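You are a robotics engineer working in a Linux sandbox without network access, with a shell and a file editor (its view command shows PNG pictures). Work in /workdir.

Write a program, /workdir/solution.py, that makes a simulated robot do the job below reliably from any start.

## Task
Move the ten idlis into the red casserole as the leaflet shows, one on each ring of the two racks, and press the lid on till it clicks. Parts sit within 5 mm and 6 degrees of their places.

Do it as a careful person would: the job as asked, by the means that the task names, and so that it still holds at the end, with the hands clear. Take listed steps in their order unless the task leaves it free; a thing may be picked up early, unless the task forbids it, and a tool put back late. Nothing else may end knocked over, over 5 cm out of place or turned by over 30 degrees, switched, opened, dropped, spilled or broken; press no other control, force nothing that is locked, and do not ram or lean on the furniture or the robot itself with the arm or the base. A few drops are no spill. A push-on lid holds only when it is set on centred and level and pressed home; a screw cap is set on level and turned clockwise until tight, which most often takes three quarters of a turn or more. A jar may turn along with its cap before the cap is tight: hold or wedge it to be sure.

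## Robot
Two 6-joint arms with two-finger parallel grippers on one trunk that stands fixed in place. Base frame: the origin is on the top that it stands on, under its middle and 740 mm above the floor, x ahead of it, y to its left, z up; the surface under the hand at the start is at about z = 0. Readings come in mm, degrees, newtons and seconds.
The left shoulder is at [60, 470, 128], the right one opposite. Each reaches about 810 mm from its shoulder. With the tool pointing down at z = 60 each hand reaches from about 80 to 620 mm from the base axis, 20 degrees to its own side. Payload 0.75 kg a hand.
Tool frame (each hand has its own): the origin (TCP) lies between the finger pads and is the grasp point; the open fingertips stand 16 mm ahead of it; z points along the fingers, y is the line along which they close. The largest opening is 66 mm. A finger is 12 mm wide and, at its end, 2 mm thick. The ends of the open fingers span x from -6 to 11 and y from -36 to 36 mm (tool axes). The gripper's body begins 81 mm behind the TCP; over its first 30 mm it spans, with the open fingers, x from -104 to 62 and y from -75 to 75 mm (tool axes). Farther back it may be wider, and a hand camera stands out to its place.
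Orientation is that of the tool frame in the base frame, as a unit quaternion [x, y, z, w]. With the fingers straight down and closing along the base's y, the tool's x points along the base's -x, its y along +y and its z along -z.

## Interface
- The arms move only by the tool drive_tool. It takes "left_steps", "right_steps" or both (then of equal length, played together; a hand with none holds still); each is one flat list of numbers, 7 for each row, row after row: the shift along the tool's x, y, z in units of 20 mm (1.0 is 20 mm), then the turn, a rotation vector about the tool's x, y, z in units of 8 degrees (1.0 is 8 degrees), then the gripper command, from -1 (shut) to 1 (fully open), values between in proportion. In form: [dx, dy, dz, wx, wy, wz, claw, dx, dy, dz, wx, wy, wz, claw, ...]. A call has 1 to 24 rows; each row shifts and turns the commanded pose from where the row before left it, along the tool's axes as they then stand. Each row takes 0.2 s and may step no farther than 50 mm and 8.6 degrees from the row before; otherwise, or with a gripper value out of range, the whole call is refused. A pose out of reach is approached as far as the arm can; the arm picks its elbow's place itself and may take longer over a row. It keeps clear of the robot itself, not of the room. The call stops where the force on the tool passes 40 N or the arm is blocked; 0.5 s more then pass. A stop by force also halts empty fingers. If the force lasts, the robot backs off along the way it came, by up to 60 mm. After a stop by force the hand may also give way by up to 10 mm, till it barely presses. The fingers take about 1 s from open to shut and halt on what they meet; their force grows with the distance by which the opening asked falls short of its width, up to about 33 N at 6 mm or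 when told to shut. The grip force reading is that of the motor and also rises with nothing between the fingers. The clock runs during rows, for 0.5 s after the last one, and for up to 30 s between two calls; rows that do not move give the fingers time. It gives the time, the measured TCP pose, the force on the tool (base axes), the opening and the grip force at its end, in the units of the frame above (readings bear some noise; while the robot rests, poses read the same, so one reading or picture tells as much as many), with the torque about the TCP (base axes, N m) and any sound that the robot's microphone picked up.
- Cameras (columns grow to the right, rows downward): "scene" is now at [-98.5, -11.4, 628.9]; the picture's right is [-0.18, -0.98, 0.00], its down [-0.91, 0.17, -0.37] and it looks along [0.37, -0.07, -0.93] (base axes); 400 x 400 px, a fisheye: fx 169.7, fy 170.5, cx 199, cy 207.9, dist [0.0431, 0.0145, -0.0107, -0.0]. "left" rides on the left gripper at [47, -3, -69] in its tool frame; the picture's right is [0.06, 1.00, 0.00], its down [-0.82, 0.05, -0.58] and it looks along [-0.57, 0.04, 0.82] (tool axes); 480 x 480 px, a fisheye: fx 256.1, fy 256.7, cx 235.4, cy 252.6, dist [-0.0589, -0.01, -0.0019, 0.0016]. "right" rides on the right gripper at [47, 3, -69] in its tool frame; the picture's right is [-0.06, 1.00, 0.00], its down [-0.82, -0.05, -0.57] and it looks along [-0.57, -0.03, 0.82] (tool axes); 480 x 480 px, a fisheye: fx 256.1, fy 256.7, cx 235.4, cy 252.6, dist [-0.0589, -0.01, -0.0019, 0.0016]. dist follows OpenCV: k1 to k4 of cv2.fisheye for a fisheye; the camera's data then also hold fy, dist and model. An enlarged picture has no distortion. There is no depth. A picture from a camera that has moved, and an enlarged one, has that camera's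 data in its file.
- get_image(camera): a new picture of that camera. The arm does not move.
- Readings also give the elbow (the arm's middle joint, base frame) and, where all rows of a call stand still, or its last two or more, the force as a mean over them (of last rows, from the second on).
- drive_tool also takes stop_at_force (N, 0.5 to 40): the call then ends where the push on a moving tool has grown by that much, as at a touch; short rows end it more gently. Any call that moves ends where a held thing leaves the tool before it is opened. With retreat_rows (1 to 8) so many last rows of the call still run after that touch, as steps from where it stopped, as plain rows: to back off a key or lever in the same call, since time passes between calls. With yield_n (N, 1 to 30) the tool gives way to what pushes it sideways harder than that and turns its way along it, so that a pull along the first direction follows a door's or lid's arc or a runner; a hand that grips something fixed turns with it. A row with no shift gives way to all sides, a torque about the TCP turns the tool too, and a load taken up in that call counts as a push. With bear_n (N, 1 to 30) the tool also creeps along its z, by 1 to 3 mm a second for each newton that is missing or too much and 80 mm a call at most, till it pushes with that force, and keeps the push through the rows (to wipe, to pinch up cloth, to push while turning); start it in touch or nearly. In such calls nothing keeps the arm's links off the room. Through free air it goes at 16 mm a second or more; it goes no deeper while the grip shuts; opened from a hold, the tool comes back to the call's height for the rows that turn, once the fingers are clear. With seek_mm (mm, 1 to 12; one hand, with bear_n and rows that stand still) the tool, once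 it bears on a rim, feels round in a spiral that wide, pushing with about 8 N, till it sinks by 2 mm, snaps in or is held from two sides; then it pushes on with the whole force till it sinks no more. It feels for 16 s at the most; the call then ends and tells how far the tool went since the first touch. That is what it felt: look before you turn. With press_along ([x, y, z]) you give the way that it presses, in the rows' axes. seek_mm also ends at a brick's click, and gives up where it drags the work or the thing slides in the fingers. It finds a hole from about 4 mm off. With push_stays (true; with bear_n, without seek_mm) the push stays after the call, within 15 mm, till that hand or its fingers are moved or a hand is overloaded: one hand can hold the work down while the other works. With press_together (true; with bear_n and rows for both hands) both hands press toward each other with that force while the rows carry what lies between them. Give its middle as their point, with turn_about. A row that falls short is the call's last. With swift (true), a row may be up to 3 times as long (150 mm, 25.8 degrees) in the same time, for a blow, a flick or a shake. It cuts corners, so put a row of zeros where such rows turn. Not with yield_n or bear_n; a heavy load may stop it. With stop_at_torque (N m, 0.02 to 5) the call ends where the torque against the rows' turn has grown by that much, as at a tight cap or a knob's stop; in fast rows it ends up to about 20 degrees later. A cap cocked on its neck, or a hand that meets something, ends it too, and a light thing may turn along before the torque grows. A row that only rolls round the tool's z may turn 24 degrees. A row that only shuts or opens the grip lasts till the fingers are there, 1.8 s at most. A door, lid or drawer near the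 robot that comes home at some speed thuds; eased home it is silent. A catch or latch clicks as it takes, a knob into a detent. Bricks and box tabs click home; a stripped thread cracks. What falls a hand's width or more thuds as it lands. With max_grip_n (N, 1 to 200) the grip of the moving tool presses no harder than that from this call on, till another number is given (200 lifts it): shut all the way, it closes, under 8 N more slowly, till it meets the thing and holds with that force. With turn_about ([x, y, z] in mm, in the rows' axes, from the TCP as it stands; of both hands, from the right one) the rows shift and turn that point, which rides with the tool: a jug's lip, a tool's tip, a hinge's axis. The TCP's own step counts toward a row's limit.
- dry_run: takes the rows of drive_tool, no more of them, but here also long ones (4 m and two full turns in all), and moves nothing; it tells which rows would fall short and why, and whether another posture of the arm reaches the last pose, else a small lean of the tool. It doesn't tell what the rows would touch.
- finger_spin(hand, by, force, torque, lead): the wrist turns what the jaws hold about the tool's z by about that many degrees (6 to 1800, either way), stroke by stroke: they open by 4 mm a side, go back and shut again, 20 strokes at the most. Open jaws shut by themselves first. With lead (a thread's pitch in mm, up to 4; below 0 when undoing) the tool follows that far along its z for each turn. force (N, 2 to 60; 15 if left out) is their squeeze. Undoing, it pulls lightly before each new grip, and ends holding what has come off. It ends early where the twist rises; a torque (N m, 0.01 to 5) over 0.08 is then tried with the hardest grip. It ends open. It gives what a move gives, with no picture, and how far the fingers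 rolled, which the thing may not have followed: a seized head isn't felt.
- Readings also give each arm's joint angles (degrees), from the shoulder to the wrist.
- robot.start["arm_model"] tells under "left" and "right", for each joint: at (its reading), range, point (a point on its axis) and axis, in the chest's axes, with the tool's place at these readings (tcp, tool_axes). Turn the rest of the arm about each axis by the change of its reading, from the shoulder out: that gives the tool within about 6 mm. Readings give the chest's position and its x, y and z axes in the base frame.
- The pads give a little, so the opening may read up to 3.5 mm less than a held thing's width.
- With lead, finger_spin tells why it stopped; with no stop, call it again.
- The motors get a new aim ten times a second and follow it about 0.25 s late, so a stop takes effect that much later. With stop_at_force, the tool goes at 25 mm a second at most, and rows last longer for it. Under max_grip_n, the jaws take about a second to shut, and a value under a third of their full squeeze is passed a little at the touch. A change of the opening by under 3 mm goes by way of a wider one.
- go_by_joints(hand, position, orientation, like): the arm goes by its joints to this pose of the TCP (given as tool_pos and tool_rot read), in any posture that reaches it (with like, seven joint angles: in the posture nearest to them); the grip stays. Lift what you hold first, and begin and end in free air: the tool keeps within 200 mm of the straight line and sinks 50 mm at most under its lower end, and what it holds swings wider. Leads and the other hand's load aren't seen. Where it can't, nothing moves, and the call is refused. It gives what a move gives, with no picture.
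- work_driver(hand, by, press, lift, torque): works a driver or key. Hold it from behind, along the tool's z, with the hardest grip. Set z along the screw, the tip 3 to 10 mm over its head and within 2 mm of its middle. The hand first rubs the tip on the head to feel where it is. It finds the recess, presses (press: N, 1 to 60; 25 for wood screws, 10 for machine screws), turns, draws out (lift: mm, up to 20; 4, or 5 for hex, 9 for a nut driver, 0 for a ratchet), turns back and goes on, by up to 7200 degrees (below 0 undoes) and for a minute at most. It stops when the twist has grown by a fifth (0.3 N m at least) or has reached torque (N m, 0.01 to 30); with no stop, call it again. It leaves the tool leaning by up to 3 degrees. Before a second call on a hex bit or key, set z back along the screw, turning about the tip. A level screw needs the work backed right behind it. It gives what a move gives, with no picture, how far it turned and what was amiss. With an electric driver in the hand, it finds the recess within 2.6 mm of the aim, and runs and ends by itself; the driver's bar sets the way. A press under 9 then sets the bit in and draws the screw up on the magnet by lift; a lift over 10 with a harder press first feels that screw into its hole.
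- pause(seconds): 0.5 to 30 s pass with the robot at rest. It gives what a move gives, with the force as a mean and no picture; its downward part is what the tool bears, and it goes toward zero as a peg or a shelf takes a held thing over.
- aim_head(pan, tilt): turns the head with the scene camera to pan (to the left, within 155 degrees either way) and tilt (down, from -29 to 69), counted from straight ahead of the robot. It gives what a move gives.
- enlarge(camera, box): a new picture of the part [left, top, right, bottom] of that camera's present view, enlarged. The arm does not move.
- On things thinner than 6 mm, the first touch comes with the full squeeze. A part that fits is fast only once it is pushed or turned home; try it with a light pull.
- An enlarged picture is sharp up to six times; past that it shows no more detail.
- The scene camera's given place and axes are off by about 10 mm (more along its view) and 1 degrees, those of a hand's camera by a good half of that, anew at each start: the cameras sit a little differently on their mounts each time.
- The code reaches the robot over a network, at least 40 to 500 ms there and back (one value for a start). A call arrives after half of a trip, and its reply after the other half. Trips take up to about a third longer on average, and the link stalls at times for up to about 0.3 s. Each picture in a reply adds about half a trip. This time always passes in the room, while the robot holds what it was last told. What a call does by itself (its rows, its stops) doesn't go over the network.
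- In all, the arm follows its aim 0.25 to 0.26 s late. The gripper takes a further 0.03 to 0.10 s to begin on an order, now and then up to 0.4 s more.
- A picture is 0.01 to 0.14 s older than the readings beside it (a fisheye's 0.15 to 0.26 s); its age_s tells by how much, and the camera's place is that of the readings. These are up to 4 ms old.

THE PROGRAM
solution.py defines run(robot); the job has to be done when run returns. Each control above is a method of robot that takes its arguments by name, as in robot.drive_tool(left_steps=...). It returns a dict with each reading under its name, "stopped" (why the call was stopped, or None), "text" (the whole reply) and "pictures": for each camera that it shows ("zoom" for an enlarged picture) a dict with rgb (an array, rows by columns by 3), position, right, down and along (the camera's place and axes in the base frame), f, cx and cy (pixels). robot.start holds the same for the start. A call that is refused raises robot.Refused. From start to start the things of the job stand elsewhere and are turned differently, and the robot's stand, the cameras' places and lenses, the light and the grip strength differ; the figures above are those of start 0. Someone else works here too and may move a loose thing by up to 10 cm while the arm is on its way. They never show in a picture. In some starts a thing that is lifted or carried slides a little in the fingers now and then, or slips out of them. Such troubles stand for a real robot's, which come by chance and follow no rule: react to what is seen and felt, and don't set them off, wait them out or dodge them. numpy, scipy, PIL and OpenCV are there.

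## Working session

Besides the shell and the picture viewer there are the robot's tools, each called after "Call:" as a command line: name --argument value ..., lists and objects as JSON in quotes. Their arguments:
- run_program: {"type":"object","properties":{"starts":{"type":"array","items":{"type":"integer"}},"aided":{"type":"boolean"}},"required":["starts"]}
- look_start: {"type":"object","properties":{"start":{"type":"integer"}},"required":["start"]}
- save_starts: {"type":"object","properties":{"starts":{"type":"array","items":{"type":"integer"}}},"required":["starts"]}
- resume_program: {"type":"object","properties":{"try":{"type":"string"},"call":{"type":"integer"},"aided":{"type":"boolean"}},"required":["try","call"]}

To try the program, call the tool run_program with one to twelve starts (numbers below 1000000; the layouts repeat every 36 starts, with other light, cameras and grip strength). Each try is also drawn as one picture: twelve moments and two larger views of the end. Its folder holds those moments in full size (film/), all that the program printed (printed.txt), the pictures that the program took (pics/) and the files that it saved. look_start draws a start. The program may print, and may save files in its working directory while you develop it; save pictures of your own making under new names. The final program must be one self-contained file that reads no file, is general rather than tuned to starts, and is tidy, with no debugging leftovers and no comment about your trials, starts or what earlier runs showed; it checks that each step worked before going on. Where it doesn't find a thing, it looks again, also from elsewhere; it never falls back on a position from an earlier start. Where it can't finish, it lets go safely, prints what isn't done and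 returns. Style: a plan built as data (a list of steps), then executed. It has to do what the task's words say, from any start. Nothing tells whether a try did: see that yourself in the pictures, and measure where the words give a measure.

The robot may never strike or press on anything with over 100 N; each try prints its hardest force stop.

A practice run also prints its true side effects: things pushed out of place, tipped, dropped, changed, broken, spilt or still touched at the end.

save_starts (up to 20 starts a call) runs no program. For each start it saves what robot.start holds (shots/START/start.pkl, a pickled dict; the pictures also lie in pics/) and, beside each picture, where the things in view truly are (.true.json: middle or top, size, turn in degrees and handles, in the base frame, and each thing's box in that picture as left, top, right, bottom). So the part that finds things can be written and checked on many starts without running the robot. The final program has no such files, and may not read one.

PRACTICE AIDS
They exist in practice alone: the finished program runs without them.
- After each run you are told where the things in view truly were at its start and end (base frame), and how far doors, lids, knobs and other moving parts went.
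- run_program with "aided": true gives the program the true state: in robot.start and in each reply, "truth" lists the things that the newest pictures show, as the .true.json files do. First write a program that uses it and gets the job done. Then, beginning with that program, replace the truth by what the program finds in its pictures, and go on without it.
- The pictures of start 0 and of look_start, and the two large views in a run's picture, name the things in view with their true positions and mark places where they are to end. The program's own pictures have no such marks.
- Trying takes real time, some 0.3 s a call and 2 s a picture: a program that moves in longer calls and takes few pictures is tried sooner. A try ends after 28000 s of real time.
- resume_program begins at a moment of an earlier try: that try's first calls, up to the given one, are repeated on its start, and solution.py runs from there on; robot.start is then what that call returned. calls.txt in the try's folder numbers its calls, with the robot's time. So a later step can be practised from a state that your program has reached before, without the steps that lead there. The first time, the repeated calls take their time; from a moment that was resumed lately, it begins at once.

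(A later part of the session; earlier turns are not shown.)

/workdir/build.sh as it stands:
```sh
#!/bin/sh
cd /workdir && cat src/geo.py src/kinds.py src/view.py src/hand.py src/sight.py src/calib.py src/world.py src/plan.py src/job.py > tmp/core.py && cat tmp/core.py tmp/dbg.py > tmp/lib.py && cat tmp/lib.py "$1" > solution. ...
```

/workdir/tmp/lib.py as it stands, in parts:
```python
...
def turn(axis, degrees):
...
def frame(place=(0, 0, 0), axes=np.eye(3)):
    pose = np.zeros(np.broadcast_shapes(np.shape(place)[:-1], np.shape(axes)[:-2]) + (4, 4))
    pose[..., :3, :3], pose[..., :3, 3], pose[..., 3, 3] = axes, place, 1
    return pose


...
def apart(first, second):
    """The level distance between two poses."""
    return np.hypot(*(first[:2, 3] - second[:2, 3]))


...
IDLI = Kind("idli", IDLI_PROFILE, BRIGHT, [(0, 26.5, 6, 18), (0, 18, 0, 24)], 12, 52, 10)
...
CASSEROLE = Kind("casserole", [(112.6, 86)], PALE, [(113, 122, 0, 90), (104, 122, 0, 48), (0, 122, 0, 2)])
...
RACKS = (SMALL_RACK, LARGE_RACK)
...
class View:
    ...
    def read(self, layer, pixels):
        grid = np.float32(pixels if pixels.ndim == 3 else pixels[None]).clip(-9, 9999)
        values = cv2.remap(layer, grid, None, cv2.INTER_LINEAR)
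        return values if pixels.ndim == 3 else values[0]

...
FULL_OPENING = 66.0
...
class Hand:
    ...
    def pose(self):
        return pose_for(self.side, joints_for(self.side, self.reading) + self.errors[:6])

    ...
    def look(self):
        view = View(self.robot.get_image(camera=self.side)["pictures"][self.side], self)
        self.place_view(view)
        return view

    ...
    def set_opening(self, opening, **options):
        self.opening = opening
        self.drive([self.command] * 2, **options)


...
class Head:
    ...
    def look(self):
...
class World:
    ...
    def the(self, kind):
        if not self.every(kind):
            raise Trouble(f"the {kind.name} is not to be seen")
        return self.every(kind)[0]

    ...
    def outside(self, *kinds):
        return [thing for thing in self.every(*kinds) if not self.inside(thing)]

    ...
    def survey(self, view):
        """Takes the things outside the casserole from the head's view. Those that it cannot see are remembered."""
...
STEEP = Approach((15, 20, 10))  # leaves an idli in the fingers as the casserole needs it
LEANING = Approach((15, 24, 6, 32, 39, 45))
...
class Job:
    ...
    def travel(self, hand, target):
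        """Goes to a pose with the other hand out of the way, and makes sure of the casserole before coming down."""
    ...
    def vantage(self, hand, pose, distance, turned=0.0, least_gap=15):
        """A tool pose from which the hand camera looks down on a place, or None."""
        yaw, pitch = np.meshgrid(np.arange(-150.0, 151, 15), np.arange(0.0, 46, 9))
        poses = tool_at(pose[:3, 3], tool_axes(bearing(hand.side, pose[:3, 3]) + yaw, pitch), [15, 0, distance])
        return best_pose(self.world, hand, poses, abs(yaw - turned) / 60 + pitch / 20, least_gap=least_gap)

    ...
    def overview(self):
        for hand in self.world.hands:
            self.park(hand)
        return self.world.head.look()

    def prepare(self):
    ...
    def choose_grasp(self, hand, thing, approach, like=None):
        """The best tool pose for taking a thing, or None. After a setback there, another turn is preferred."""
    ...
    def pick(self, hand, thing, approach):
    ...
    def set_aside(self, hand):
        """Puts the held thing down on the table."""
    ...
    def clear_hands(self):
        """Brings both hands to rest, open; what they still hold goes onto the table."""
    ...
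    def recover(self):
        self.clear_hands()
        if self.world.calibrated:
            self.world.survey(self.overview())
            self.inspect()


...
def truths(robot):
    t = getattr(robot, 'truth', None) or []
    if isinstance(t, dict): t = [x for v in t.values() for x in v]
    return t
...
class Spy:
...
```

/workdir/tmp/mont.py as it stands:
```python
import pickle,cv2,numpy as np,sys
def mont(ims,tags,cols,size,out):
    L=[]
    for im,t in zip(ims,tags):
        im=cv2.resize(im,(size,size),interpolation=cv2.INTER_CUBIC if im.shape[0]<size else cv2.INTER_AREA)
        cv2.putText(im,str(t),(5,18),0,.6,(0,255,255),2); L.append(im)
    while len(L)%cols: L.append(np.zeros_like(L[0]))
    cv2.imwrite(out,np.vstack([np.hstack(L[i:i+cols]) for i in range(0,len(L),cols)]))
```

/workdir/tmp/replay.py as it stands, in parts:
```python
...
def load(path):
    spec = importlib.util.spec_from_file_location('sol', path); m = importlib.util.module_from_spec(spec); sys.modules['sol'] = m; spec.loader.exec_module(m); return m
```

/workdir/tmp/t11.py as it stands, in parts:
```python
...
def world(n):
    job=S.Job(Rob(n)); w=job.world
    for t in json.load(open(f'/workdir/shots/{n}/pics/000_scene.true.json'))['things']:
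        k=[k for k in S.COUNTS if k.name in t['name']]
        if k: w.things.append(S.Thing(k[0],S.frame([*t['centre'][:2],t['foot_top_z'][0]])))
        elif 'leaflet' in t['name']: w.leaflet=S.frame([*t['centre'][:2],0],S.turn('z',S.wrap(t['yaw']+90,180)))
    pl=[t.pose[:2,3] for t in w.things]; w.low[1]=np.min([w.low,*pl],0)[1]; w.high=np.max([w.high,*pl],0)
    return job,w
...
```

Call:
run_program --starts '[53,65,66,68,69,70,71,39]' --aided true

```text
start 53: the program ran to its end; ended at 1435 s after 693 calls; force stops 0; side effects: none; picture: runs/023_start53/film.png
truly, at the start (base frame, mm): red casserole middle [350.0, -50.0, 45.0], turned -90.0 degrees; small rack middle [139.0, -299.0, 16.0], turned -172.0 degrees; small idli middle [186.0, 57.0, 12.0], turned 91.0 degrees; small idli middle [289.0, 395.0, 12.0], turned 83.0 degrees; small idli middle [195.0, 317.0, 12.0], turned -18.0 degrees; small idli middle [144.0, -131.0, 12.0], turned 76.0 degrees; small idli middle [86.0, 106.0, 12.0], turned 4.0 degrees; large rack middle [426.0, -307.0, 16.0], turned -93.0 degrees; small idli middle [394.0, 491.0, 12.0], turned 2.0 degrees; small idli middle [693.0, 445.0, 12.0], turned -91.0 degrees; small idli middle [715.0, 241.0, 12.0], turned 21.0 degrees; small idli middle [468.0, 156.0, 12.0], turned 21.0 degrees; small idli middle [524.0, 277.0, 17.0], turned 153.0 degrees; red lid middle [433.0, -606.0, 27.0], turned 149.0 degrees; muslin-lined steamer plate middle [315.0, 205.0, 17.0], turned -90.0 degrees; muslin-lined steamer plate middle [505.0, 335.0, 17.0], turned -90.0 degrees
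truly, at the end (base frame, mm): red casserole middle [344.0, -51.0, 45.0], turned -89.0 degrees; small rack middle [343.0, -53.0, 26.0], turned 129.0 degrees; small idli middle [290.0, -17.0, 27.0], turned -159.0 degrees; small idli middle [127.0, -87.0, 12.0], turned -83.0 degrees; small idli middle [254.0, -59.0, 41.0], turned 116.0 degrees; small idli middle [296.0, -112.0, 27.0], turned -49.0 degrees; small idli middle [364.0, 8.0, 27.0], turned -8.0 degrees; large rack middle [426.0, -307.0, 16.0], turned -93.0 degrees; small idli middle [394.0, 491.0, 12.0], turned 2.0 degrees; small idli middle [693.0, 445.0, 12.0], turned -91.0 degrees; small idli middle [715.0, 241.0, 12.0], turned 21.0 degrees; small idli middle [365.0, -113.0, 27.0], turned 51.0 degrees; small idli middle [524.0, 277.0, 17.0], turned 153.0 degrees; red lid middle [433.0, -606.0, 27.0], turned 149.0 degrees; muslin-lined steamer plate middle [505.0, 335.0, 17.0], turned -90.0 degrees; muslin-lined steamer plate middle [315.0, 205.0, 17.0], turned -90.0 degrees
While trying to lay idli 2 of 5 on the small rack: injected slip
While trying to lay idli 4 of 5 on the small rack: injected slip
While trying to lay idli 4 of 5 on the small rack: injected slip
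While trying to lay idli 4 of 5 on the small rack: the right hand has no room to take the idli
While trying to lay idli 3 of 5 on the small rack: the left hand does not come to rest at its place
While trying to lay idli 3 of 5 on the small rack: the left hand has no room to take the idli
While trying to lay idli 3 of 5 on the small rack: the left hand has no room to take the idli
While trying to lay idli 3 of 5 on the small rack: the left hand has no room to take the idli
While trying to lay idli 4 of 5 on the small rack: the right hand has no room to take the idli
While trying to lay idli 4 of 5 on the small rack: the right hand does not get down to its place
While trying to lay idli 4 of 5 on the small rack: the right hand does not come to rest at its place
While trying to lay idli 4 of 5 on the small rack: injected slip
While trying to lay idli 4 of 5 on the small rack: the right arm was held up (stopped in row 3 (right hand): the force on the tool changed by as much as was asked; the commanded pose now lies on the row's line, as far along as the tool got)
While trying to lay idli 4 of 5 on the small rack: the right arm was held up (stopped in row 3 (right hand): the force on the tool changed by as much as was asked; the commanded pose now lies on the row's line, as far along as the tool got)
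While trying to lay idli 4 of 5 on the small rack: the right arm was held up (stopped in row 3 (right hand): the force on the tool changed by as much as was asked; the commanded pose now lies on the row's line, as far along as the tool got)
While trying to lay idli 4 of 5 on the small rack: the ring of the small rack is not to be seen where it was
Not done: lay idli 4 of 5 on the small rack
Not done: lay idli 5 of 5 on the small rack
Not done: set the large rack on the casserole's ledge
Not done: lay idli 1 of 5 on the large rack
Not done: lay idli 2 of 5 on the large rack
Not done: lay idli 3 of 5 on the large rack
Not done: lay idli 4 of 5 on the large rack
Not done: lay idli 5 of 5 on the large rack
Not done: set the lid on
Not done: press the lid till it clicks
t=1434 693 calls

start 65: the program ran to its end; ended at 791 s after 392 calls; force stops 0; side effects: none; picture: runs/023_start65/film.png
truly, at the start (base frame, mm): red casserole middle [374.0, -150.0, 45.0], turned -92.0 degrees; small rack middle [281.0, -418.0, 16.0], turned -86.0 degrees; small idli middle [375.0, 105.0, 17.0], turned -90.0 degrees; small idli middle [117.0, -116.0, 12.0], turned 39.0 degrees; small idli middle [354.0, 247.0, 12.0], turned -95.0 degrees; small idli middle [444.0, 26.0, 12.0], turned 14.0 degrees; small idli middle [138.0, 116.0, 12.0], turned 96.0 degrees; large rack middle [609.0, -539.0, 16.0], turned 15.0 degrees; small idli middle [643.0, 130.0, 12.0], turned -54.0 degrees; small idli middle [394.0, 350.0, 12.0], turned 29.0 degrees; small idli middle [703.0, 234.0, 12.0], turned 73.0 degrees; small idli middle [483.0, 108.0, 12.0], turned 104.0 degrees; small idli middle [556.0, 398.0, 12.0], turned 7.0 degrees; red lid middle [287.0, -724.0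, 27.0], turned -105.0 degrees; muslin-lined steamer plate middle [505.0, 235.0, 17.0], turned -90.0 degrees; muslin-lined steamer plate middle [315.0, 105.0, 17.0], turned -90.0 degrees
truly, at the end (base frame, mm): 
While trying to lay idli 1 of 5 on the small rack: injected slip
While trying to lay idli 1 of 5 on the small rack: the ring of the small rack is not to be seen where it was
While trying to lay idli 1 of 5 on the small rack: the ring of the small rack is not to be seen where it was
While trying to lay idli 1 of 5 on the small rack: the ring of the small rack is not to be seen where it was
While trying to lay idli 1 of 5 on the small rack: injected slip
While trying to lay idli 1 of 5 on the small rack: the ring of the small rack is not to be seen where it was
While trying to lay idli 1 of 5 on the small rack: the idli is not where it was
While trying to lay idli 1 of 5 on the small rack: injected slip
While trying to lay idli 1 of 5 on the small rack: injected slip
While trying to lay idli 1 of 5 on the small rack: the ring of the small rack is not to be seen where it was
Not done: lay idli 1 of 5 on the small rack
Not done: lay idli 2 of 5 on the small rack
Not done: lay idli 3 of 5 on the small rack
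Not done: lay idli 4 of 5 on the small rack
Not done: lay idli 5 of 5 on the small rack
Not done: set the large rack on the casserole's ledge
Not done: lay idli 1 of 5 on the large rack
Not done: lay idli 2 of 5 on the large rack
Not done: lay idli 3 of 5 on the large rack
Not done: lay idli 4 of 5 on the large rack
Not done: lay idli 5 of 5 on the large rack
Not done: set the lid on
Not done: press the lid till it clicks
t=791 392 calls

start 66: the program ran to its end; ended at 1191 s after 639 calls; force stops 0; side effects: none; picture: runs/023_start66/film.png
truly, at the start (base frame, mm): red casserole middle [376.0, -151.0, 45.0], turned -89.0 degrees; small rack middle [236.0, -437.0, 16.0], turned -172.0 degrees; small idli middle [199.0, -118.0, 12.0], turned 119.0 degrees; small idli middle [98.0, 176.0, 12.0], turned 6.0 degrees; small idli middle [70.0, -92.0, 12.0], turned 173.0 degrees; small idli middle [284.0, 285.0, 12.0], turned -106.0 degrees; small idli middle [104.0, 3.0, 12.0], turned -58.0 degrees; large rack middle [580.0, -551.0, 16.0], turned -4.0 degrees; small idli middle [565.0, 98.0, 12.0], turned 167.0 degrees; small idli middle [408.0, 400.0, 12.0], turned -92.0 degrees; small idli middle [707.0, 258.0, 12.0], turned 55.0 degrees; small idli middle [364.0, 312.0, 12.0], turned -92.0 degrees; small idli middle [458.0, 37.0, 12.0], turned -165.0 degrees; red lid middle [264.0, -745.0, 27.0], turned -79.0 degrees; muslin-lined steamer plate middle [315.0, 105.0, 17.0], turned -90.0 degrees; muslin-lined steamer plate middle [505.0, 235.0, 17.0], turned -90.0 degrees
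truly, at the end (base frame, mm): red casserole middle [376.0, -151.0, 45.0], turned -89.0 degrees; small idli middle [104.0, 3.0, 12.0], turned -58.0 degrees; large rack middle [376.0, -153.0, 62.0], turned 54.0 degrees; small idli middle [565.0, 98.0, 12.0], turned 167.0 degrees; small idli middle [408.0, 400.0, 12.0], turned -92.0 degrees; small idli middle [707.0, 258.0, 12.0], turned 55.0 degrees; small idli middle [298.0, -109.0, 70.0], turned -100.0 degrees; red lid middle [264.0, -745.0, 27.0], turned -79.0 degrees; muslin-lined steamer plate middle [505.0, 235.0, 17.0], turned -90.0 degrees; muslin-lined steamer plate middle [315.0, 105.0, 17.0], turned -90.0 degrees
While trying to lay idli 1 of 5 on the small rack: the right hand has no room to take the idli
While trying to lay idli 2 of 5 on the small rack: injected slip
While trying to lay idli 2 of 5 on the small rack: the right arm was held up (stopped in row 3 (right hand): the force on the tool changed by as much as was asked; the commanded pose now lies on the row's line, as far along as the tool got)
While trying to lay idli 2 of 5 on the small rack: the right hand has no room to take the idli
While trying to lay idli 2 of 5 on the small rack: the right hand has no room to take the idli
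While trying to lay idli 2 of 5 on the small rack: injected slip
While trying to lay idli 4 of 5 on the small rack: the idli is not where it was
While trying to lay idli 5 of 5 on the small rack: injected slip
While trying to lay idli 1 of 5 on the large rack: injected slip
While trying to lay idli 1 of 5 on the large rack: the idli is not to be seen at its place on the rack
While trying to lay idli 1 of 5 on the large rack: the idli is not to be seen at its place on the rack
While trying to lay idli 1 of 5 on the large rack: the idli is not to be seen at its place on the rack
While trying to lay idli 1 of 5 on the large rack: the idli is not to be seen at its place on the rack
While trying to lay idli 1 of 5 on the large rack: the idli does not stay where it is seen
While trying to lay idli 1 of 5 on the large rack: the idli is not to be seen at its place on the rack
While trying to lay idli 1 of 5 on the large rack: the idli does not stay where it is seen
While trying to lay idli 1 of 5 on the large rack: the idli is not to be seen at its place on the rack
While trying to lay idli 1 of 5 on the large rack: the idli does not stay where it is seen
Not done: lay idli 1 of 5 on the large rack
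Not done: lay idli 2 of 5 on the large rack
Not done: lay idli 3 of 5 on the large rack
Not done: lay idli 4 of 5 on the large rack
Not done: lay idli 5 of 5 on the large rack
Not done: set the lid on
Not done: press the lid till it clicks
t=1191 639 calls

start 68: the program ran to its end; ended at 1356 s after 678 calls; force stops 0; side effects: none; picture: runs/023_start68/film.png
truly, at the start (base frame, mm): red casserole middle [375.0, -139.0, 45.0], turned -90.0 degrees; small rack middle [340.0, -435.0, 16.0], turned -88.0 degrees; small idli middle [674.0, 144.0, 12.0], turned 152.0 degrees; small idli middle [133.0, -75.0, 12.0], turned 164.0 degrees; small idli middle [300.0, 254.0, 12.0], turned -104.0 degrees; small idli middle [170.0, 12.0, 12.0], turned -84.0 degrees; small idli middle [334.0, 47.0, 17.0], turned 178.0 degrees; large rack middle [603.0, -602.0, 16.0], turned -22.0 degrees; small idli middle [652.0, 295.0, 12.0], turned -145.0 degrees; small idli middle [533.0, 369.0, 12.0], turned -81.0 degrees; small idli middle [369.0, 352.0, 12.0], turned 142.0 degrees; small idli middle [456.0, 199.0, 17.0], turned 86.0 degrees; small idli middle [490.0, 68.0, 12.0], turned -12.0 degrees; red lid middle [233.0, -687.0, 27.0], turned -84.0 degrees; muslin-lined steamer plate middle [315.0, 105.0, 17.0], turned -90.0 degrees; leaflet middle [644.0, -149.0, 133.0], turned -89.0 degrees
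truly, at the end (base frame, mm): red casserole middle [375.0, -139.0, 45.0], turned -90.0 degrees; small idli middle [324.0, -181.0, 63.0], turned -162.0 degrees; large rack middle [374.0, -141.0, 62.0], turned 57.0 degrees; small idli middle [437.0, -139.0, 63.0], turned 16.0 degrees; small idli middle [325.0, -104.0, 63.0], turned -82.0 degrees; red lid middle [375.0, -139.0, 109.0], turned 9.0 degrees; muslin-lined steamer plate middle [505.0, 235.0, 17.0], turned -90.0 degrees; muslin-lined steamer plate middle [315.0, 105.0, 17.0], turned -90.0 degrees
While trying to lay idli 1 of 5 on the small rack: injected slip
While trying to lay idli 4 of 5 on the small rack: the idli is not where it was
While trying to lay idli 1 of 5 on the large rack: the left arm was held up (stopped in row 10 (left hand): the held thing left the tool; the commanded pose is now the measured one)
While trying to lay idli 2 of 5 on the large rack: injected slip
While trying to lay idli 2 of 5 on the large rack: injected slip
While trying to lay idli 2 of 5 on the large rack: the idli is not to be seen at its place on the rack
While trying to lay idli 2 of 5 on the large rack: injected slip
While trying to lay idli 2 of 5 on the large rack: the right hand does not come to rest at its place
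t=1356 678 calls

start 69: the program ran to its end; ended at 1204 s after 650 calls; force stops 0; side effects: none; picture: runs/023_start69/film.png
truly, at the start (base frame, mm): red casserole middle [350.0, -150.0, 45.0], turned -90.0 degrees; small rack middle [288.0, -389.0, 16.0], turned -1.0 degrees; small idli middle [683.0, 129.0, 12.0], turned -54.0 degrees; small idli middle [153.0, -10.0, 12.0], turned 160.0 degrees; small idli middle [175.0, 206.0, 12.0], turned -99.0 degrees; small idli middle [316.0, 311.0, 12.0], turned 1.0 degrees; small idli middle [469.0, 23.0, 12.0], turned 22.0 degrees; large rack middle [556.0, -537.0, 16.0], turned -76.0 degrees; small idli middle [566.0, 235.0, 17.0], turned -115.0 degrees; small idli middle [494.0, 384.0, 12.0], turned -89.0 degrees; small idli middle [557.0, 105.0, 12.0], turned 172.0 degrees; small idli middle [456.0, 199.0, 17.0], turned 86.0 degrees; small idli middle [717.0, 248.0, 12.0], turned -39.0 degrees; red lid middle [279.0, -668.0, 27.0], turned -92.0 degrees; muslin-lined steamer plate middle [315.0, 105.0, 17.0], turned -90.0 degrees; muslin-lined steamer plate middle [505.0, 235.0, 17.0], turned -90.0 degrees
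truly, at the end (base frame, mm): red casserole middle [350.0, -150.0, 45.0], turned -90.0 degrees; large rack middle [348.0, -149.0, 62.0], turned -18.0 degrees; small idli middle [298.0, -187.0, 63.0], turned 48.0 degrees; small idli middle [296.0, -111.0, 63.0], turned 120.0 degrees; small idli middle [412.0, -149.0, 63.0], turned 111.0 degrees; red lid middle [350.0, -150.0, 109.0], turned -2.0 degrees; muslin-lined steamer plate middle [505.0, 235.0, 17.0], turned -90.0 degrees; muslin-lined steamer plate middle [315.0, 105.0, 17.0], turned -90.0 degrees
While trying to lay idli 1 of 5 on the small rack: injected slip
While trying to lay idli 4 of 5 on the small rack: injected slip
While trying to lay idli 4 of 5 on the small rack: injected slip
While trying to lay idli 4 of 5 on the small rack: injected slip
t=1204 650 calls

start 70: the program ran to its end; ended at 2891 s after 1373 calls; force stops 0; side effects: none; picture: runs/023_start70/film.png
truly, at the start (base frame, mm): red casserole middle [350.0, -150.0, 45.0], turned -90.0 degrees; small rack middle [321.0, -415.0, 16.0], turned -91.0 degrees; small idli middle [141.0, -93.0, 12.0], turned -171.0 degrees; small idli middle [475.0, 33.0, 12.0], turned 2.0 degrees; small idli middle [132.0, 214.0, 12.0], turned 40.0 degrees; small idli middle [157.0, -16.0, 12.0], turned 167.0 degrees; small idli middle [278.0, 305.0, 12.0], turned 30.0 degrees; large rack middle [601.0, -562.0, 16.0], turned -156.0 degrees; small idli middle [717.0, 249.0, 12.0], turned 154.0 degrees; small idli middle [541.0, 383.0, 12.0], turned 7.0 degrees; small idli middle [664.0, 149.0, 12.0], turned 91.0 degrees; small idli middle [456.0, 199.0, 17.0], turned 86.0 degrees; small idli middle [524.0, 177.0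, 17.0], turned 153.0 degrees; red lid middle [189.0, -682.0, 27.0], turned -175.0 degrees; muslin-lined steamer plate middle [315.0, 105.0, 17.0], turned -90.0 degrees; muslin-lined steamer plate middle [505.0, 235.0, 17.0], turned -90.0 degrees
truly, at the end (base frame, mm): red casserole middle [350.0, -150.0, 45.0], turned -90.0 degrees; large rack middle [350.0, -150.0, 63.0], turned -89.0 degrees; small idli middle [370.0, -209.0, 63.0], turned -117.0 degrees; small idli middle [299.0, -189.0, 64.0], turned 176.0 degrees; small idli middle [369.0, -90.0, 64.0], turned -41.0 degrees; small idli middle [299.0, -115.0, 64.0], turned 80.0 degrees; red lid middle [189.0, -682.0, 27.0], turned -175.0 degrees; muslin-lined steamer plate middle [505.0, 235.0, 17.0], turned -90.0 degrees; muslin-lined steamer plate middle [315.0, 105.0, 17.0], turned -90.0 degrees
While trying to lay idli 1 of 5 on the small rack: injected slip
While trying to lay idli 1 of 5 on the small rack: injected slip
While trying to lay idli 3 of 5 on the small rack: injected slip
While trying to lay idli 4 of 5 on the small rack: injected slip
While trying to lay idli 5 of 5 on the large rack: no idli is to be seen within reach
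While trying to lay idli 5 of 5 on the large rack: no idli is to be seen within reach
While trying to lay idli 5 of 5 on the large rack: no idli is to be seen within reach
While trying to lay idli 5 of 5 on the large rack: no idli is to be seen within reach
While trying to lay idli 5 of 5 on the large rack: no idli is to be seen within reach
While trying to lay idli 5 of 5 on the large rack: no idli is to be seen within reach
While trying to lay idli 5 of 5 on the large rack: no idli is to be seen within reach
While trying to lay idli 5 of 5 on the large rack: no idli is to be seen within reach
While trying to lay idli 5 of 5 on the large rack: no idli is to be seen within reach
While trying to lay idli 5 of 5 on the large rack: no idli is to be seen within reach
Not done: lay idli 5 of 5 on the large rack
Not done: set the lid on
Not done: press the lid till it clicks
t=2891 1373 calls

start 71: the program ran to its end; ended at 3107 s after 1415 calls; force stops 0; side effects: none; picture: runs/023_start71/film.png
truly, at the start (base frame, mm): red casserole middle [357.0, -100.0, 45.0], turned -90.0 degrees; small rack middle [330.0, -342.0, 16.0], turned -90.0 degrees; small idli middle [278.0, 298.0, 12.0], turned 7.0 degrees; small idli middle [334.0, 212.0, 17.0], turned -23.0 degrees; small idli middle [177.0, -10.0, 12.0], turned -37.0 degrees; small idli middle [106.0, 122.0, 12.0], turned -134.0 degrees; small idli middle [411.0, 82.0, 14.0], turned 14.0 degrees; large rack middle [592.0, -556.0, 16.0], turned 16.0 degrees; small idli middle [475.0, 447.0, 12.0], turned 155.0 degrees; small idli middle [688.0, 209.0, 12.0], turned 0.0 degrees; small idli middle [456.0, 320.0, 17.0], turned 19.0 degrees; small idli middle [649.0, 405.0, 12.0],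 turned 41.0 degrees; small idli middle [524.0, 227.0, 17.0], turned 153.0 degrees; red lid middle [246.0, -594.0, 27.0], turned -92.0 degrees; muslin-lined steamer plate middle [315.0, 155.0, 17.0], turned -90.0 degrees; muslin-lined steamer plate middle [505.0, 285.0, 17.0], turned -90.0 degrees
truly, at the end (base frame, mm): red casserole middle [357.0, -100.0, 45.0], turned -90.0 degrees; large rack middle [358.0, -101.0, 62.0], turned 54.0 degrees; small idli middle [310.0, -139.0, 63.0], turned 25.0 degrees; small idli middle [377.0, -42.0, 63.0], turned -30.0 degrees; small idli middle [271.0, -101.0, 63.0], turned -62.0 degrees; small idli middle [378.0, -161.0, 63.0], turned -9.0 degrees; small idli middle [309.0, -65.0, 63.0], turned -22.0 degrees; red lid middle [246.0, -594.0, 27.0], turned -92.0 degrees; muslin-lined steamer plate middle [505.0, 285.0, 17.0], turned -90.0 degrees; muslin-lined steamer plate middle [314.0, 156.0, 17.0], turned -90.0 degrees
While trying to lay idli 5 of 5 on the small rack: the idli is not where it was
While trying to lay idli 2 of 5 on the large rack: injected slip
While trying to lay idli 2 of 5 on the large rack: the right hand has no room to take the idli
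While trying to lay idli 2 of 5 on the large rack: injected slip
While trying to lay idli 3 of 5 on the large rack: injected slip
While trying to lay idli 3 of 5 on the large rack: injected slip
While trying to lay idli 5 of 5 on the large rack: no idli is to be seen within reach
While trying to lay idli 5 of 5 on the large rack: no idli is to be seen within reach
While trying to lay idli 5 of 5 on the large rack: no idli is to be seen within reach
While trying to lay idli 5 of 5 on the large rack: no idli is to be seen within reach
While trying to lay idli 5 of 5 on the large rack: no idli is to be seen within reach
While trying to lay idli 5 of 5 on the large rack: no idli is to be seen within reach
While trying to lay idli 5 of 5 on the large rack: no idli is to be seen within reach
While trying to lay idli 5 of 5 on the large rack: no idli is to be seen within reach
While trying to lay idli 5 of 5 on the large rack: no idli is to be seen within reach
While trying to lay idli 5 of 5 on the large rack: no idli is to be seen within reach
Not done: lay idli 5 of 5 on the large rack
Not done: set the lid on
Not done: press the lid till it clicks
t=3107 1415 calls

start 39: the program ran to its end; ended at 2802 s after 1466 calls; force stops 0; side effects: none; picture: runs/023_start39/film.png
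truly, at the start (base frame, mm): red casserole middle [317.0, -154.0, 45.0], turned -88.0 degrees; small rack middle [249.0, -410.0, 16.0], turned -98.0 degrees; small idli middle [427.0, 22.0, 12.0], turned -179.0 degrees; small idli middle [503.0, -105.0, 12.0], turned -55.0 degrees; small idli middle [110.0, 181.0, 12.0], turned -10.0 degrees; small idli middle [143.0, -72.0, 12.0], turned -91.0 degrees; small idli middle [334.0, 47.0, 17.0], turned 178.0 degrees; large rack middle [562.0, -500.0, 16.0], turned -92.0 degrees; small idli middle [621.0, 145.0, 12.0], turned -130.0 degrees; small idli middle [624.0, 338.0, 12.0], turned 137.0 degrees; small idli middle [281.0, 259.0, 12.0], turned 44.0 degrees; small idli middle [353.0, 379.0, 12.0], turned 43.0 degrees; small idli middle [505.0, 71.0, 12.0], turned 6.0 degrees; red lid middle [316.0, -692.0, 27.0], turned -87.0 degrees; muslin-lined steamer plate middle [315.0, 105.0, 17.0], turned -90.0 degrees; muslin-lined steamer plate middle [505.0, 235.0, 17.0], turned -90.0 degrees
truly, at the end (base frame, mm): red casserole middle [317.0, -154.0, 45.0], turned -88.0 degrees; small idli middle [378.0, -152.0, 63.0], turned -104.0 degrees; large rack middle [316.0, -153.0, 62.0], turned -18.0 degrees; small idli middle [278.0, -68.0, 75.0], turned 154.0 degrees; small idli middle [265.0, -190.0, 63.0], turned -67.0 degrees; small idli middle [335.0, -92.0, 63.0], turned 152.0 degrees; small idli middle [263.0, -115.0, 63.0], turned -57.0 degrees; red lid middle [316.0, -692.0, 27.0], turned -87.0 degrees; muslin-lined steamer plate middle [505.0, 235.0, 17.0], turned -90.0 degrees; muslin-lined steamer plate middle [315.0, 105.0, 17.0], turned -90.0 degrees
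While trying to lay idli 2 of 5 on the small rack: injected slip
While trying to lay idli 4 of 5 on the small rack: the idli is not where it was
While trying to lay idli 3 of 5 on the large rack: injected slip
While trying to lay idli 3 of 5 on the large rack: injected slip
While trying to lay idli 5 of 5 on the large rack: no idli is to be seen within reach
While trying to lay idli 5 of 5 on the large rack: no idli is to be seen within reach
While trying to lay idli 5 of 5 on the large rack: no idli is to be seen within reach
While trying to lay idli 5 of 5 on the large rack: no idli is to be seen within reach
While trying to lay idli 5 of 5 on the large rack: no idli is to be seen within reach
While trying to lay idli 5 of 5 on the large rack: no idli is to be seen within reach
While trying to lay idli 5 of 5 on the large rack: no idli is to be seen within reach
While trying to lay idli 5 of 5 on the large rack: no idli is to be seen within reach
While trying to lay idli 5 of 5 on the large rack: no idli is to be seen within reach
While trying to lay idli 5 of 5 on the large rack: no idli is to be seen within reach
Not done: lay idli 5 of 5 on the large rack
Not done: set the lid on
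Not done: press the lid till it clicks
t=2802 1466 calls
```

```bash
cd /workdir && cat tmp/pics.py; for s in 65 70; do echo == $s; grep -E "INJECT|TROUBLE|tier|found|ring " runs/023_start$s/log.txt | head -$([ $s = 65 ] && echo 14 || echo 60) | grep -v -E "TROUBLE injected" | cut -c1-140 | tail -32; done
```

```text
import sys,pickle; sys.path.insert(0,'/workdir/tmp')
from mont import *
run=sys.argv[1]; s,c=pickle.load(open(f'/workdir/runs/{run}/calls.pkl','rb'))
P=[(i,k,p) for i,(n,_,r) in enumerate(c,1) for k,p in (r.get('pictures') or {}).items()]
sel=sys.argv[2]
if ':' in sel:
    a,b=[int(x) if x else None for x in sel.split(':')]; P=P[a:b]
elif '-' in sel:
    a,b=[int(x) for x in sel.split('-')]; P=[p for p in P if a<=p[0]<=b]
else: P=[p for p in P if p[0] in [int(x) for x in sel.split(',')]]
cols=int(sys.argv[3]) if len(sys.argv)>3 else 4; size=int(sys.argv[4]) if len(sys.argv)>4 else 360
mont([np.ascontiguousarray(np.uint8(p['rgb'])[...,::-1]) for _,_,p in P],[f'{i} {k}' for i,k,_ in P],min(cols,len(P)),size,'/workdir/tmp/a.png')
== 65
 75 INJECT idli [-95.9  44.1 131.2]
 87    ring 133 [0, 2, 3, 4] [ 0.5  0.8 -0.3  0.2  0.  -0. ] off [ 2.3  4.4 -1.1]
 87    found []
 87 tier small rack [0, 2, 3, 4] 0 []
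100    ring 72 [0, 2] [-0.6 -1.3 -0.  -0.4  0.   0. ] off [ 1.7  3.3 -1.1]
100 TROUBLE the ring of the small rack is not to be seen where it was
120    ring 133 [0, 2, 3, 4] [ 0.5  1.2  0.2  0.3 -0.1 -0. ] off [ 2.4  4.5 -0.8]
120    found []
120 tier small rack [0, 2, 3, 4] 0 []
155    ring 72 [0, 2] [-0.8 -1.4  0.1 -0.4 -0.1  0. ] off [ 1.6  3.2 -0.7]
155 TROUBLE the ring of the small rack is not to be seen where it was
175    ring 133 [0, 2, 3, 4] [ 0.8  1.5 -0.3  0.5  0.2 -0. ] off [ 2.3  4.6 -1.1]
175    found []
== 70
199    found [2.5 2.4 1.4]
199 tier small rack [0, 4] 3 [0.8 1.1 2.5]
232 INJECT idli [-53.1  46.6 132.7]
244    ring 60 [0, 4] [-0.  -0.   0.1  0.   0.   0. ] off [-9.8 -2.6 -0.8]
244    found [2.7 2.5 1.4]
244 tier small rack [0, 4] 3 [0.8 1.1 2.5]
279    ring 61 [0, 4] [ 0.2  0.  -0.  -0.2 -0.   0. ] off [-9.6 -2.5 -0.8]
285    ring 33 [4] [ 0.6  0.3  0.5 -0.1  0.3 -0.5] off [-8.9 -2.2 -0.3]
285    found [1.7 2.4]
285 tier small rack [4] 2 [0.8 1.1 2.5 1.7]
319    ring 31 [4] [-0.5 -0.6 -0.5  0.1 -0.1  0.3] off [-9.4 -2.8 -0.8]
327    ring 6 [] [ 7.9 -3.9 -1.4  0.  -0.2  0.9] off [-1.5 -6.7 -2.1]
327    found [1.1 1.1 1.4]
327 tier small rack [] 3 [0.8 1.1 2.5 1.7 1.1]
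329    ring 0 [] [ 0.   0.   0.3  0.3 -0.   0. ] off [-9.2 -2.7 -0.5]
329    found [1.5 2.1 2.5 0.7 1. ]
329 tier small rack [] 5 [0.8 1.1 2.5 1.7 1.1]
385    ring 99 [0, 1, 2] [-0.3 -0.2 -0.   0.   0.1  0. ] off [-10.6  -2.5  -0. ]
392    ring 70 [0, 2] [ 0.1 -0.1  0.1  0.1 -0.1 -0. ] off [-10.5  -2.6   0. ]
392    found [1.2]
392 tier large rack [0, 2] 1 [1.2]
425    ring 80 [0, 3, 4] [ 0.4  0.4 -0.8 -0.1 -0.1 -0. ] off [-10.2  -2.1  -0.8]
431    ring 50 [3, 4] [ 0.1  0.6  1.2 -0.1  0.1 -0. ] off [-10.   -1.5   0.4]
431    found [0.5 0.9]
431 tier large rack [3, 4] 2 [1.2 0.5]
464    ring 65 [2, 3] [-0.1 -0.8 -1.  -0.5 -0.1 -0.1] off [-10.1  -2.2  -0.6]
470    ring 65 [3, 4] [ 0.1 -0.5  0.6  0.4 -0.1  0. ] off [-10.   -2.8   0. ]
470    found [0.8 0.4 1.3]
470 tier large rack [3, 4] 3 [1.2 0.5 1.3]
505    ring 60 [3, 4] [ 0.1  0.6 -0.4  0.   0.3  0.1] off [-9.8 -2.2 -0.3]
511    ring 30 [4] [ 0.1 -0.1  0.  -0.2 -0.1 -0. ] off [-9.7 -2.2 -0.3]
511    found [0.1 1.7]
```

```bash
cd /workdir && cat > tmp/an13.py <<'E'
# for each injected slip: the first look into the casserole after it, with the true idlis inside
import sys,pickle,re,glob; sys.path.insert(0,'/workdir/tmp')
from mont import *
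np.set_printoptions(suppress=True,precision=0,linewidth=200)
ims=[];labs=[]
for d in sorted(glob.glob(f'/workdir/runs/{sys.argv[1]}_*')):
    s,c=pickle.load(open(d+'/calls.pkl','rb')); L=open(d+'/log.txt').read().split('\n')
    for k,l in enumerate(L):
        if 'INJECT' in l:
            t=next((x for x in L[k:] if ' tier ' in x),None)
            if not t: continue
            n=int(t.split()[0]); r=c[n-1][2]; tr=r['truth']; tr=[x for v in tr.values() for x in v] if isinstance(tr,dict) else tr
            rack=[x for x in tr if ' '.join(t.split()[2:4]) in x['name']]
            if not rack: continue
            rack=rack[0]; rc=np.array(rack['centre']); rings=rc[:2]+63*np.array([[np.cos(a),np.sin(a)] for a in np.radians(rack['yaw']+90+72*np.arange(5))])
            st=[]
            for x in tr:
                p=np.array(x['centre'])
                if 'idli' in x['name'] and np.hypot(*(p-rc)[:2])<125 and p[2]>rc[2]-5 and (np.hypot(*(rings-p[:2]).T).min()>4 or p[2]-rc[2]>4): st.append(f"r{np.hypot(*(p-rc)[:2]):.0f} z{p[2]-rc[2]-1:.0f} t{x['tilt']}")
            print(d[-7:],l.split('INJECT')[1],n,st,'|',t.split('tier')[1][:60])
            if st: ims.append(np.ascontiguousarray(np.uint8(r['pictures']['right']['rgb'])[40:400,60:420,::-1])); labs.append(f'{d[-2:]} {n} {st[-1]}')
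mont(ims,labs,6,280,'/workdir/tmp/a.png')
E
python tmp/an13.py 023
```

```text
start39  idli [ 25.8  82.8 134.8] 158 ['r80 z7 t37'] |  small rack [0, 2, 3, 4] 2 [ 1.3 20.7]
start39  idli [-34.1  97.7 158.5] 457 ['r72 z15 t98'] |  large rack [0, 2, 3] 2 [1.3 1.8]
start39  idli [-46.9 104.4 155.4] 503 ['r94 z13 t59', 'r45 z0 t180'] |  large rack [2, 3] 3 [ 1.3  1.8 25.1]
start53  idli [-50.6  36.8 133.2] 156 [] |  small rack [0, 1, 2] 2 [0.9 1.1]
start53  idli [-87.   14.1 130.9] 223 ['r64 z0 t0', 'r86 z14 t76'] |  small rack [0, 1] 3 [0.9 1.1 1. ]
start53  idli [-93.4  17.  130.8] 268 ['r64 z0 t0', 'r88 z14 t65', 'r79 z7 t37'] |  small rack [0, 1] 4 [ 0.9  1.1  1.  51.5]
start53  idli [-111.7  -28.7  130.2] 527 ['r89 z14 t75', 'r77 z4 t23', 'r65 z0 t0'] |  small rack [1, 4] 3 [1.3 1.  1.5]
start65  idli [-95.9  44.1 131.2] 87 ['r45 z0 t180'] |  small rack [0, 2, 3, 4] 0 []
start65  idli [-46.1  23.4  77. ] 234 ['r48 z0 t180'] |  small rack [0, 2, 3, 4] 0 []
start65  idli [-60.   45.6 132.9] 309 ['r90 z15 t88', 'r48 z0 t180'] |  small rack [0, 2, 3, 4] 0 []
start65  idli [-98.9  74.8 131.9] 355 ['r90 z15 t88', 'r48 z0 t180'] |  small rack [0, 2, 3, 4] 0 []
start66  idli [-73.9 -18.7 132.4] 171 ['r74 z0 t0'] |  small rack [1, 2, 3, 4] 1 [1.]
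start66  idli [-129.4   15.8  132.8] 279 ['r74 z0 t0'] |  small rack [1, 2, 3, 4] 2 [ 1.  31.3]
start66  idli [-117.7   52.5  130.9] 425 [] |  small rack [3] 4 [1.  1.  0.7 0.8]
start66  idli [-80.9  47.4 163.9] 511 ['r90 z7 t36'] |  large rack [0, 1, 2, 3, 4] 1 [31.3]
start68  idli [-60.9  43.3 132.4] 87 ['r78 z0 t0'] |  small rack [0, 2, 3, 4] 1 [15.]
start68  idli [-93.2  21.1 158.3] 382 ['r87 z15 t81'] |  large rack [0, 2, 3, 4] 1 [1.8]
start68  idli [-62.1 -21.1 166. ] 429 ['r59 z3 t20', 'r92 z12 t59'] |  large rack [0, 2, 3, 4] 2 [ 1.8 23.2]
start68  idli [-59.4 -10.9 115.1] 476 ['r63 z4 t21', 'r91 z12 t61'] |  large rack [0, 2, 3, 4] 2 [ 1.8 22.5]
start69  idli [-64.1  50.6 131.8] 87 ['r78 z4 t23'] |  small rack [0, 2, 3, 4] 1 [16.4]
start69  idli [-39.1  98.4 130.8] 249 ['r54 z3 t163'] |  small rack [0, 4] 4 [ 1.1  2.5  0.6 26.4]
start69  idli [ 71.7 -22.  132.2] 300 ['r66 z0 t0', 'r75 z0 t180'] |  small rack [0, 4] 4 [ 1.1  2.5  0.6 24.4]
start69  idli [ 68.5 -16.5  81.9] 324 ['r66 z0 t0', 'r71 z0 t180'] |  small rack [0] 4 [ 1.1  2.5  0.6 18.1]
start70  idli [-56.8  41.5 132.8] 88 ['r69 z0 t0'] |  small rack [0, 1, 3, 4] 1 [6.5]
start70  idli [-57.1  38.1  79.2] 113 ['r67 z0 t0'] |  small rack [0, 1, 3, 4] 1 [6.9]
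start70  idli [ 20.4  60.5 131.6] 199 [] |  small rack [0, 4] 3 [0.8 1.1 2.5]
start70  idli [-53.1  46.6 132.7] 244 ['r76 z8 t39'] |  small rack [0, 4] 3 [0.8 1.1 2.5]
start71  idli [-93.9  10.1 157.6] 363 ['r87 z0 t0'] |  large rack [0, 2, 3, 4] 2 [ 0.4 51.5]
start71  idli [-48.5 -39.5 168.1] 422 ['r87 z0 t0'] |  large rack [0, 3, 4] 2 [0.4 1.9]
start71  idli [-48.4  88.  156.2] 466 ['r71 z0 t180', 'r87 z0 t0'] |  large rack [3, 4] 3 [ 0.4  1.9 18.7]
start71  idli [  7.7  72.3 114.8] 489 ['r71 z0 t180', 'r87 z0 t0'] |  large rack [3, 4] 3 [ 0.4  1.9 17.2]
```

View /workdir/tmp/a.png

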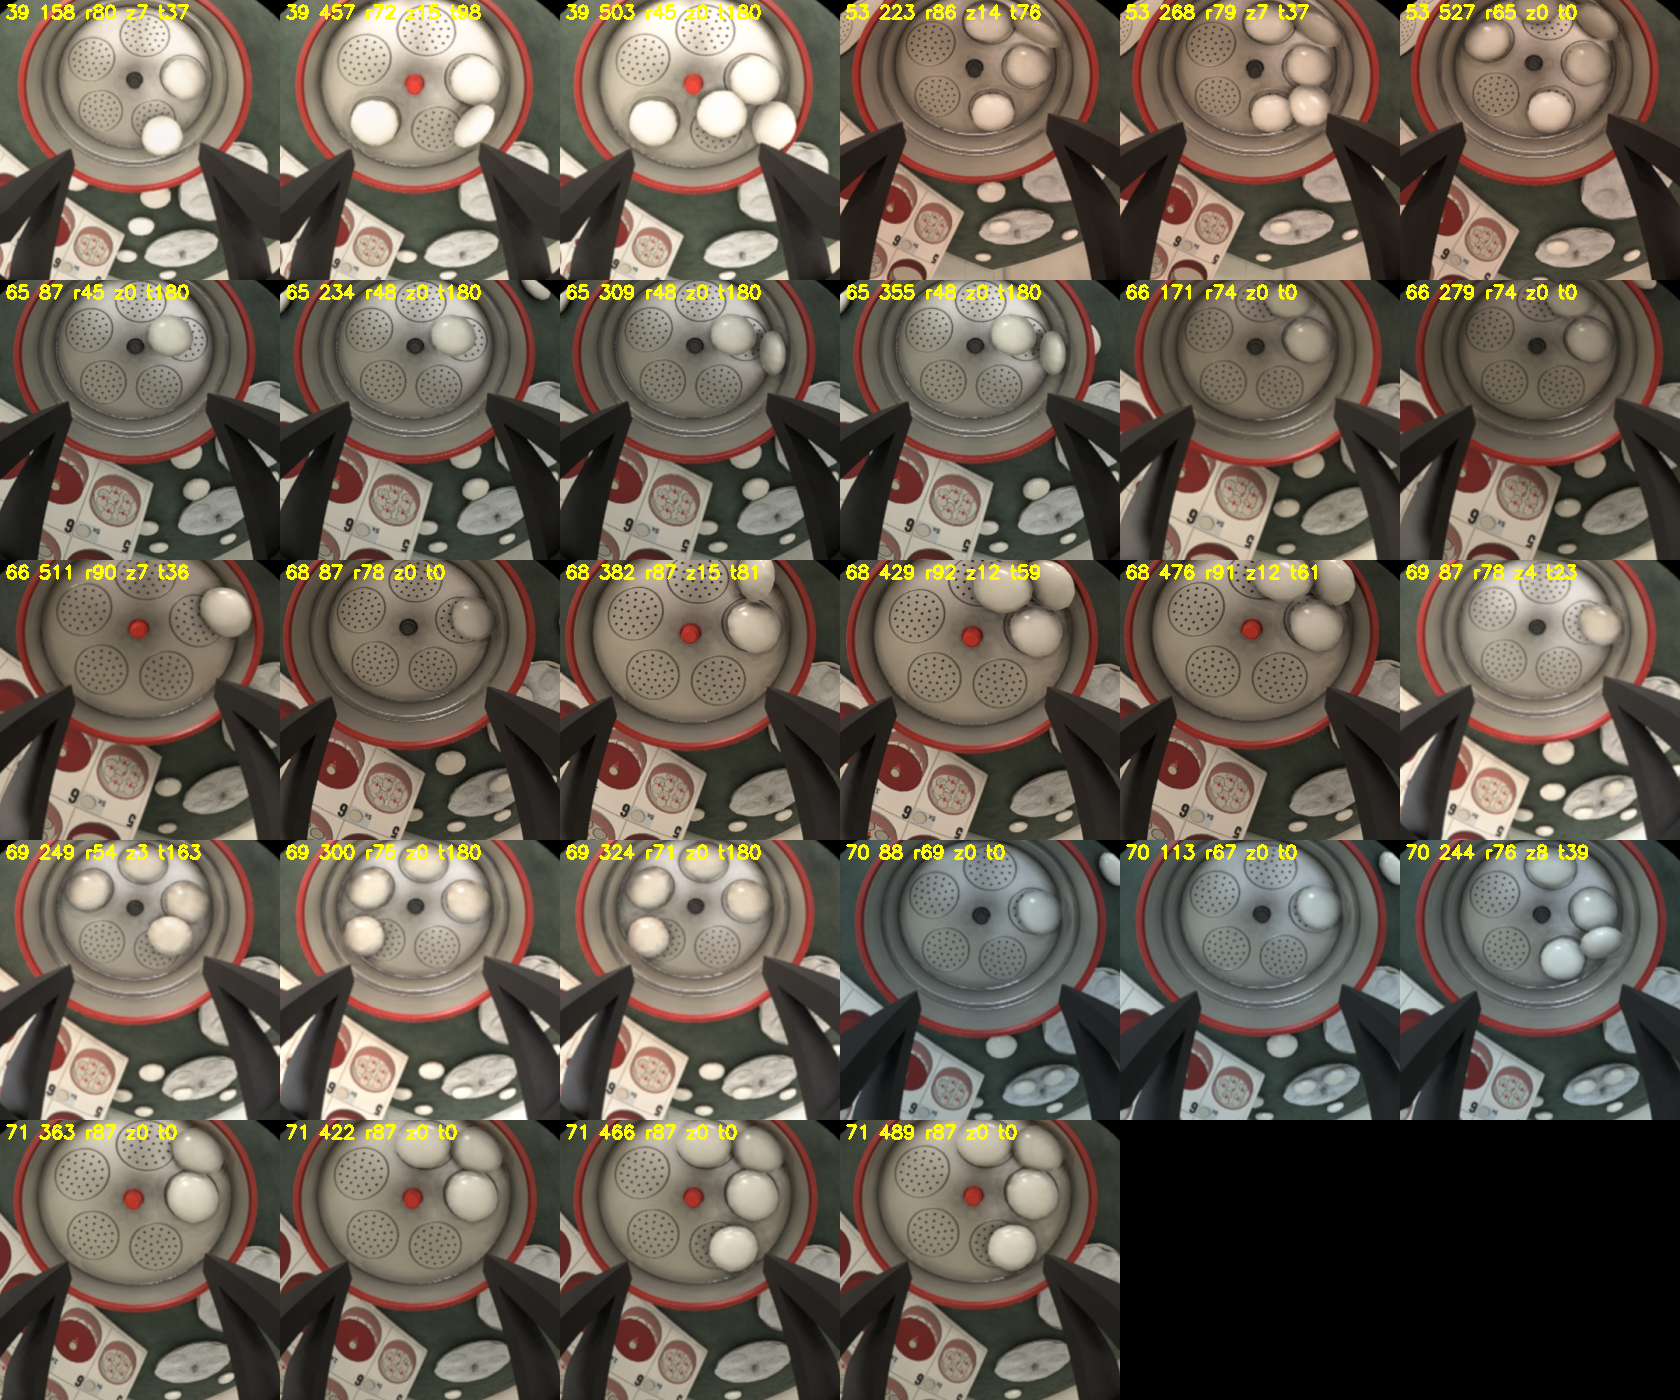

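```bash
cd /workdir && cat > tmp/m7.py <<'E'
# development only: drops idlis into the casserole and records views from three sides
import random
def run(robot):
    robot = Spy(robot); job = Job(robot); world, hand = job.world, job.right; out = []
    seed = int(abs(robot.start['left_tool_pos'][0]) * 1000 + abs(robot.start['right_tool_pos'][1]) * 10); rng = random.Random(seed)
    def record():
        vs = []
        for turned in (0, 115, -115):
            job.travel(hand, job.vantage(hand, world.the(CASSEROLE).pose, 185, turned)); v = hand.look()
            vs.append(dict(rgb=v.rgb.astype(np.float16), clear=v.clear > 0, pose=v.pose, focal=v.focal, middle=v.middle, lens=v.lens, truth=truths(robot)))
        out.append(([(t.name, t.pose) for t in world.things], kind.name, vs)); pickle.dump(out, open('strays.pkl', 'wb'))
    try:
        job.prepare(); kind = RACKS[rng.random() < 0.45]
        def attempt(f, *a):
            for _ in range(3):
                try: return f(*a)
                except Trouble as t: print(t); job.recover()
        attempt(job.seat, kind); record()
        for i in range(rng.choice([1, 2, 3, 4])): attempt(job.lay_idli, kind, 1)
        record()
        for i in range(3):
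            def drop():
                idlis = sorted(world.outside(IDLI), key=lambda t: apart(t.pose, frame([150, -50, 0])))
                idli, bringer, approach = next((t, h, a) for h, a in ((job.right, STEEP), (job.left, LEANING)) for t in idlis if job.choose_grasp(h, t, a) is not None)
                if bringer is job.left: job.pick(bringer, idli, approach); job.set_aside(bringer)
                job.pick(hand, idli, STEEP)
                r, a = rng.uniform(40, 105), rng.uniform(0, 360)
                job.travel(hand, frame(world.the(CASSEROLE).pose[:3, 3] + r * turn('z', a)[:, 0] + [0, 0, rng.uniform(125, 150)], hand.pose[:3, :3]))
                hand.held = None; hand.set_opening(FULL_OPENING); robot.pause(seconds=2)
            for _ in range(3):
                try: drop(); break
                except Trouble as t: print(t); job.clear_hands(); world.survey(job.overview())
            record()
    except Exception:
        import traceback; print(traceback.format_exc()[-500:])
    print(len(out))
E
./build.sh tmp/m7.py
```

```text
(no output)
```

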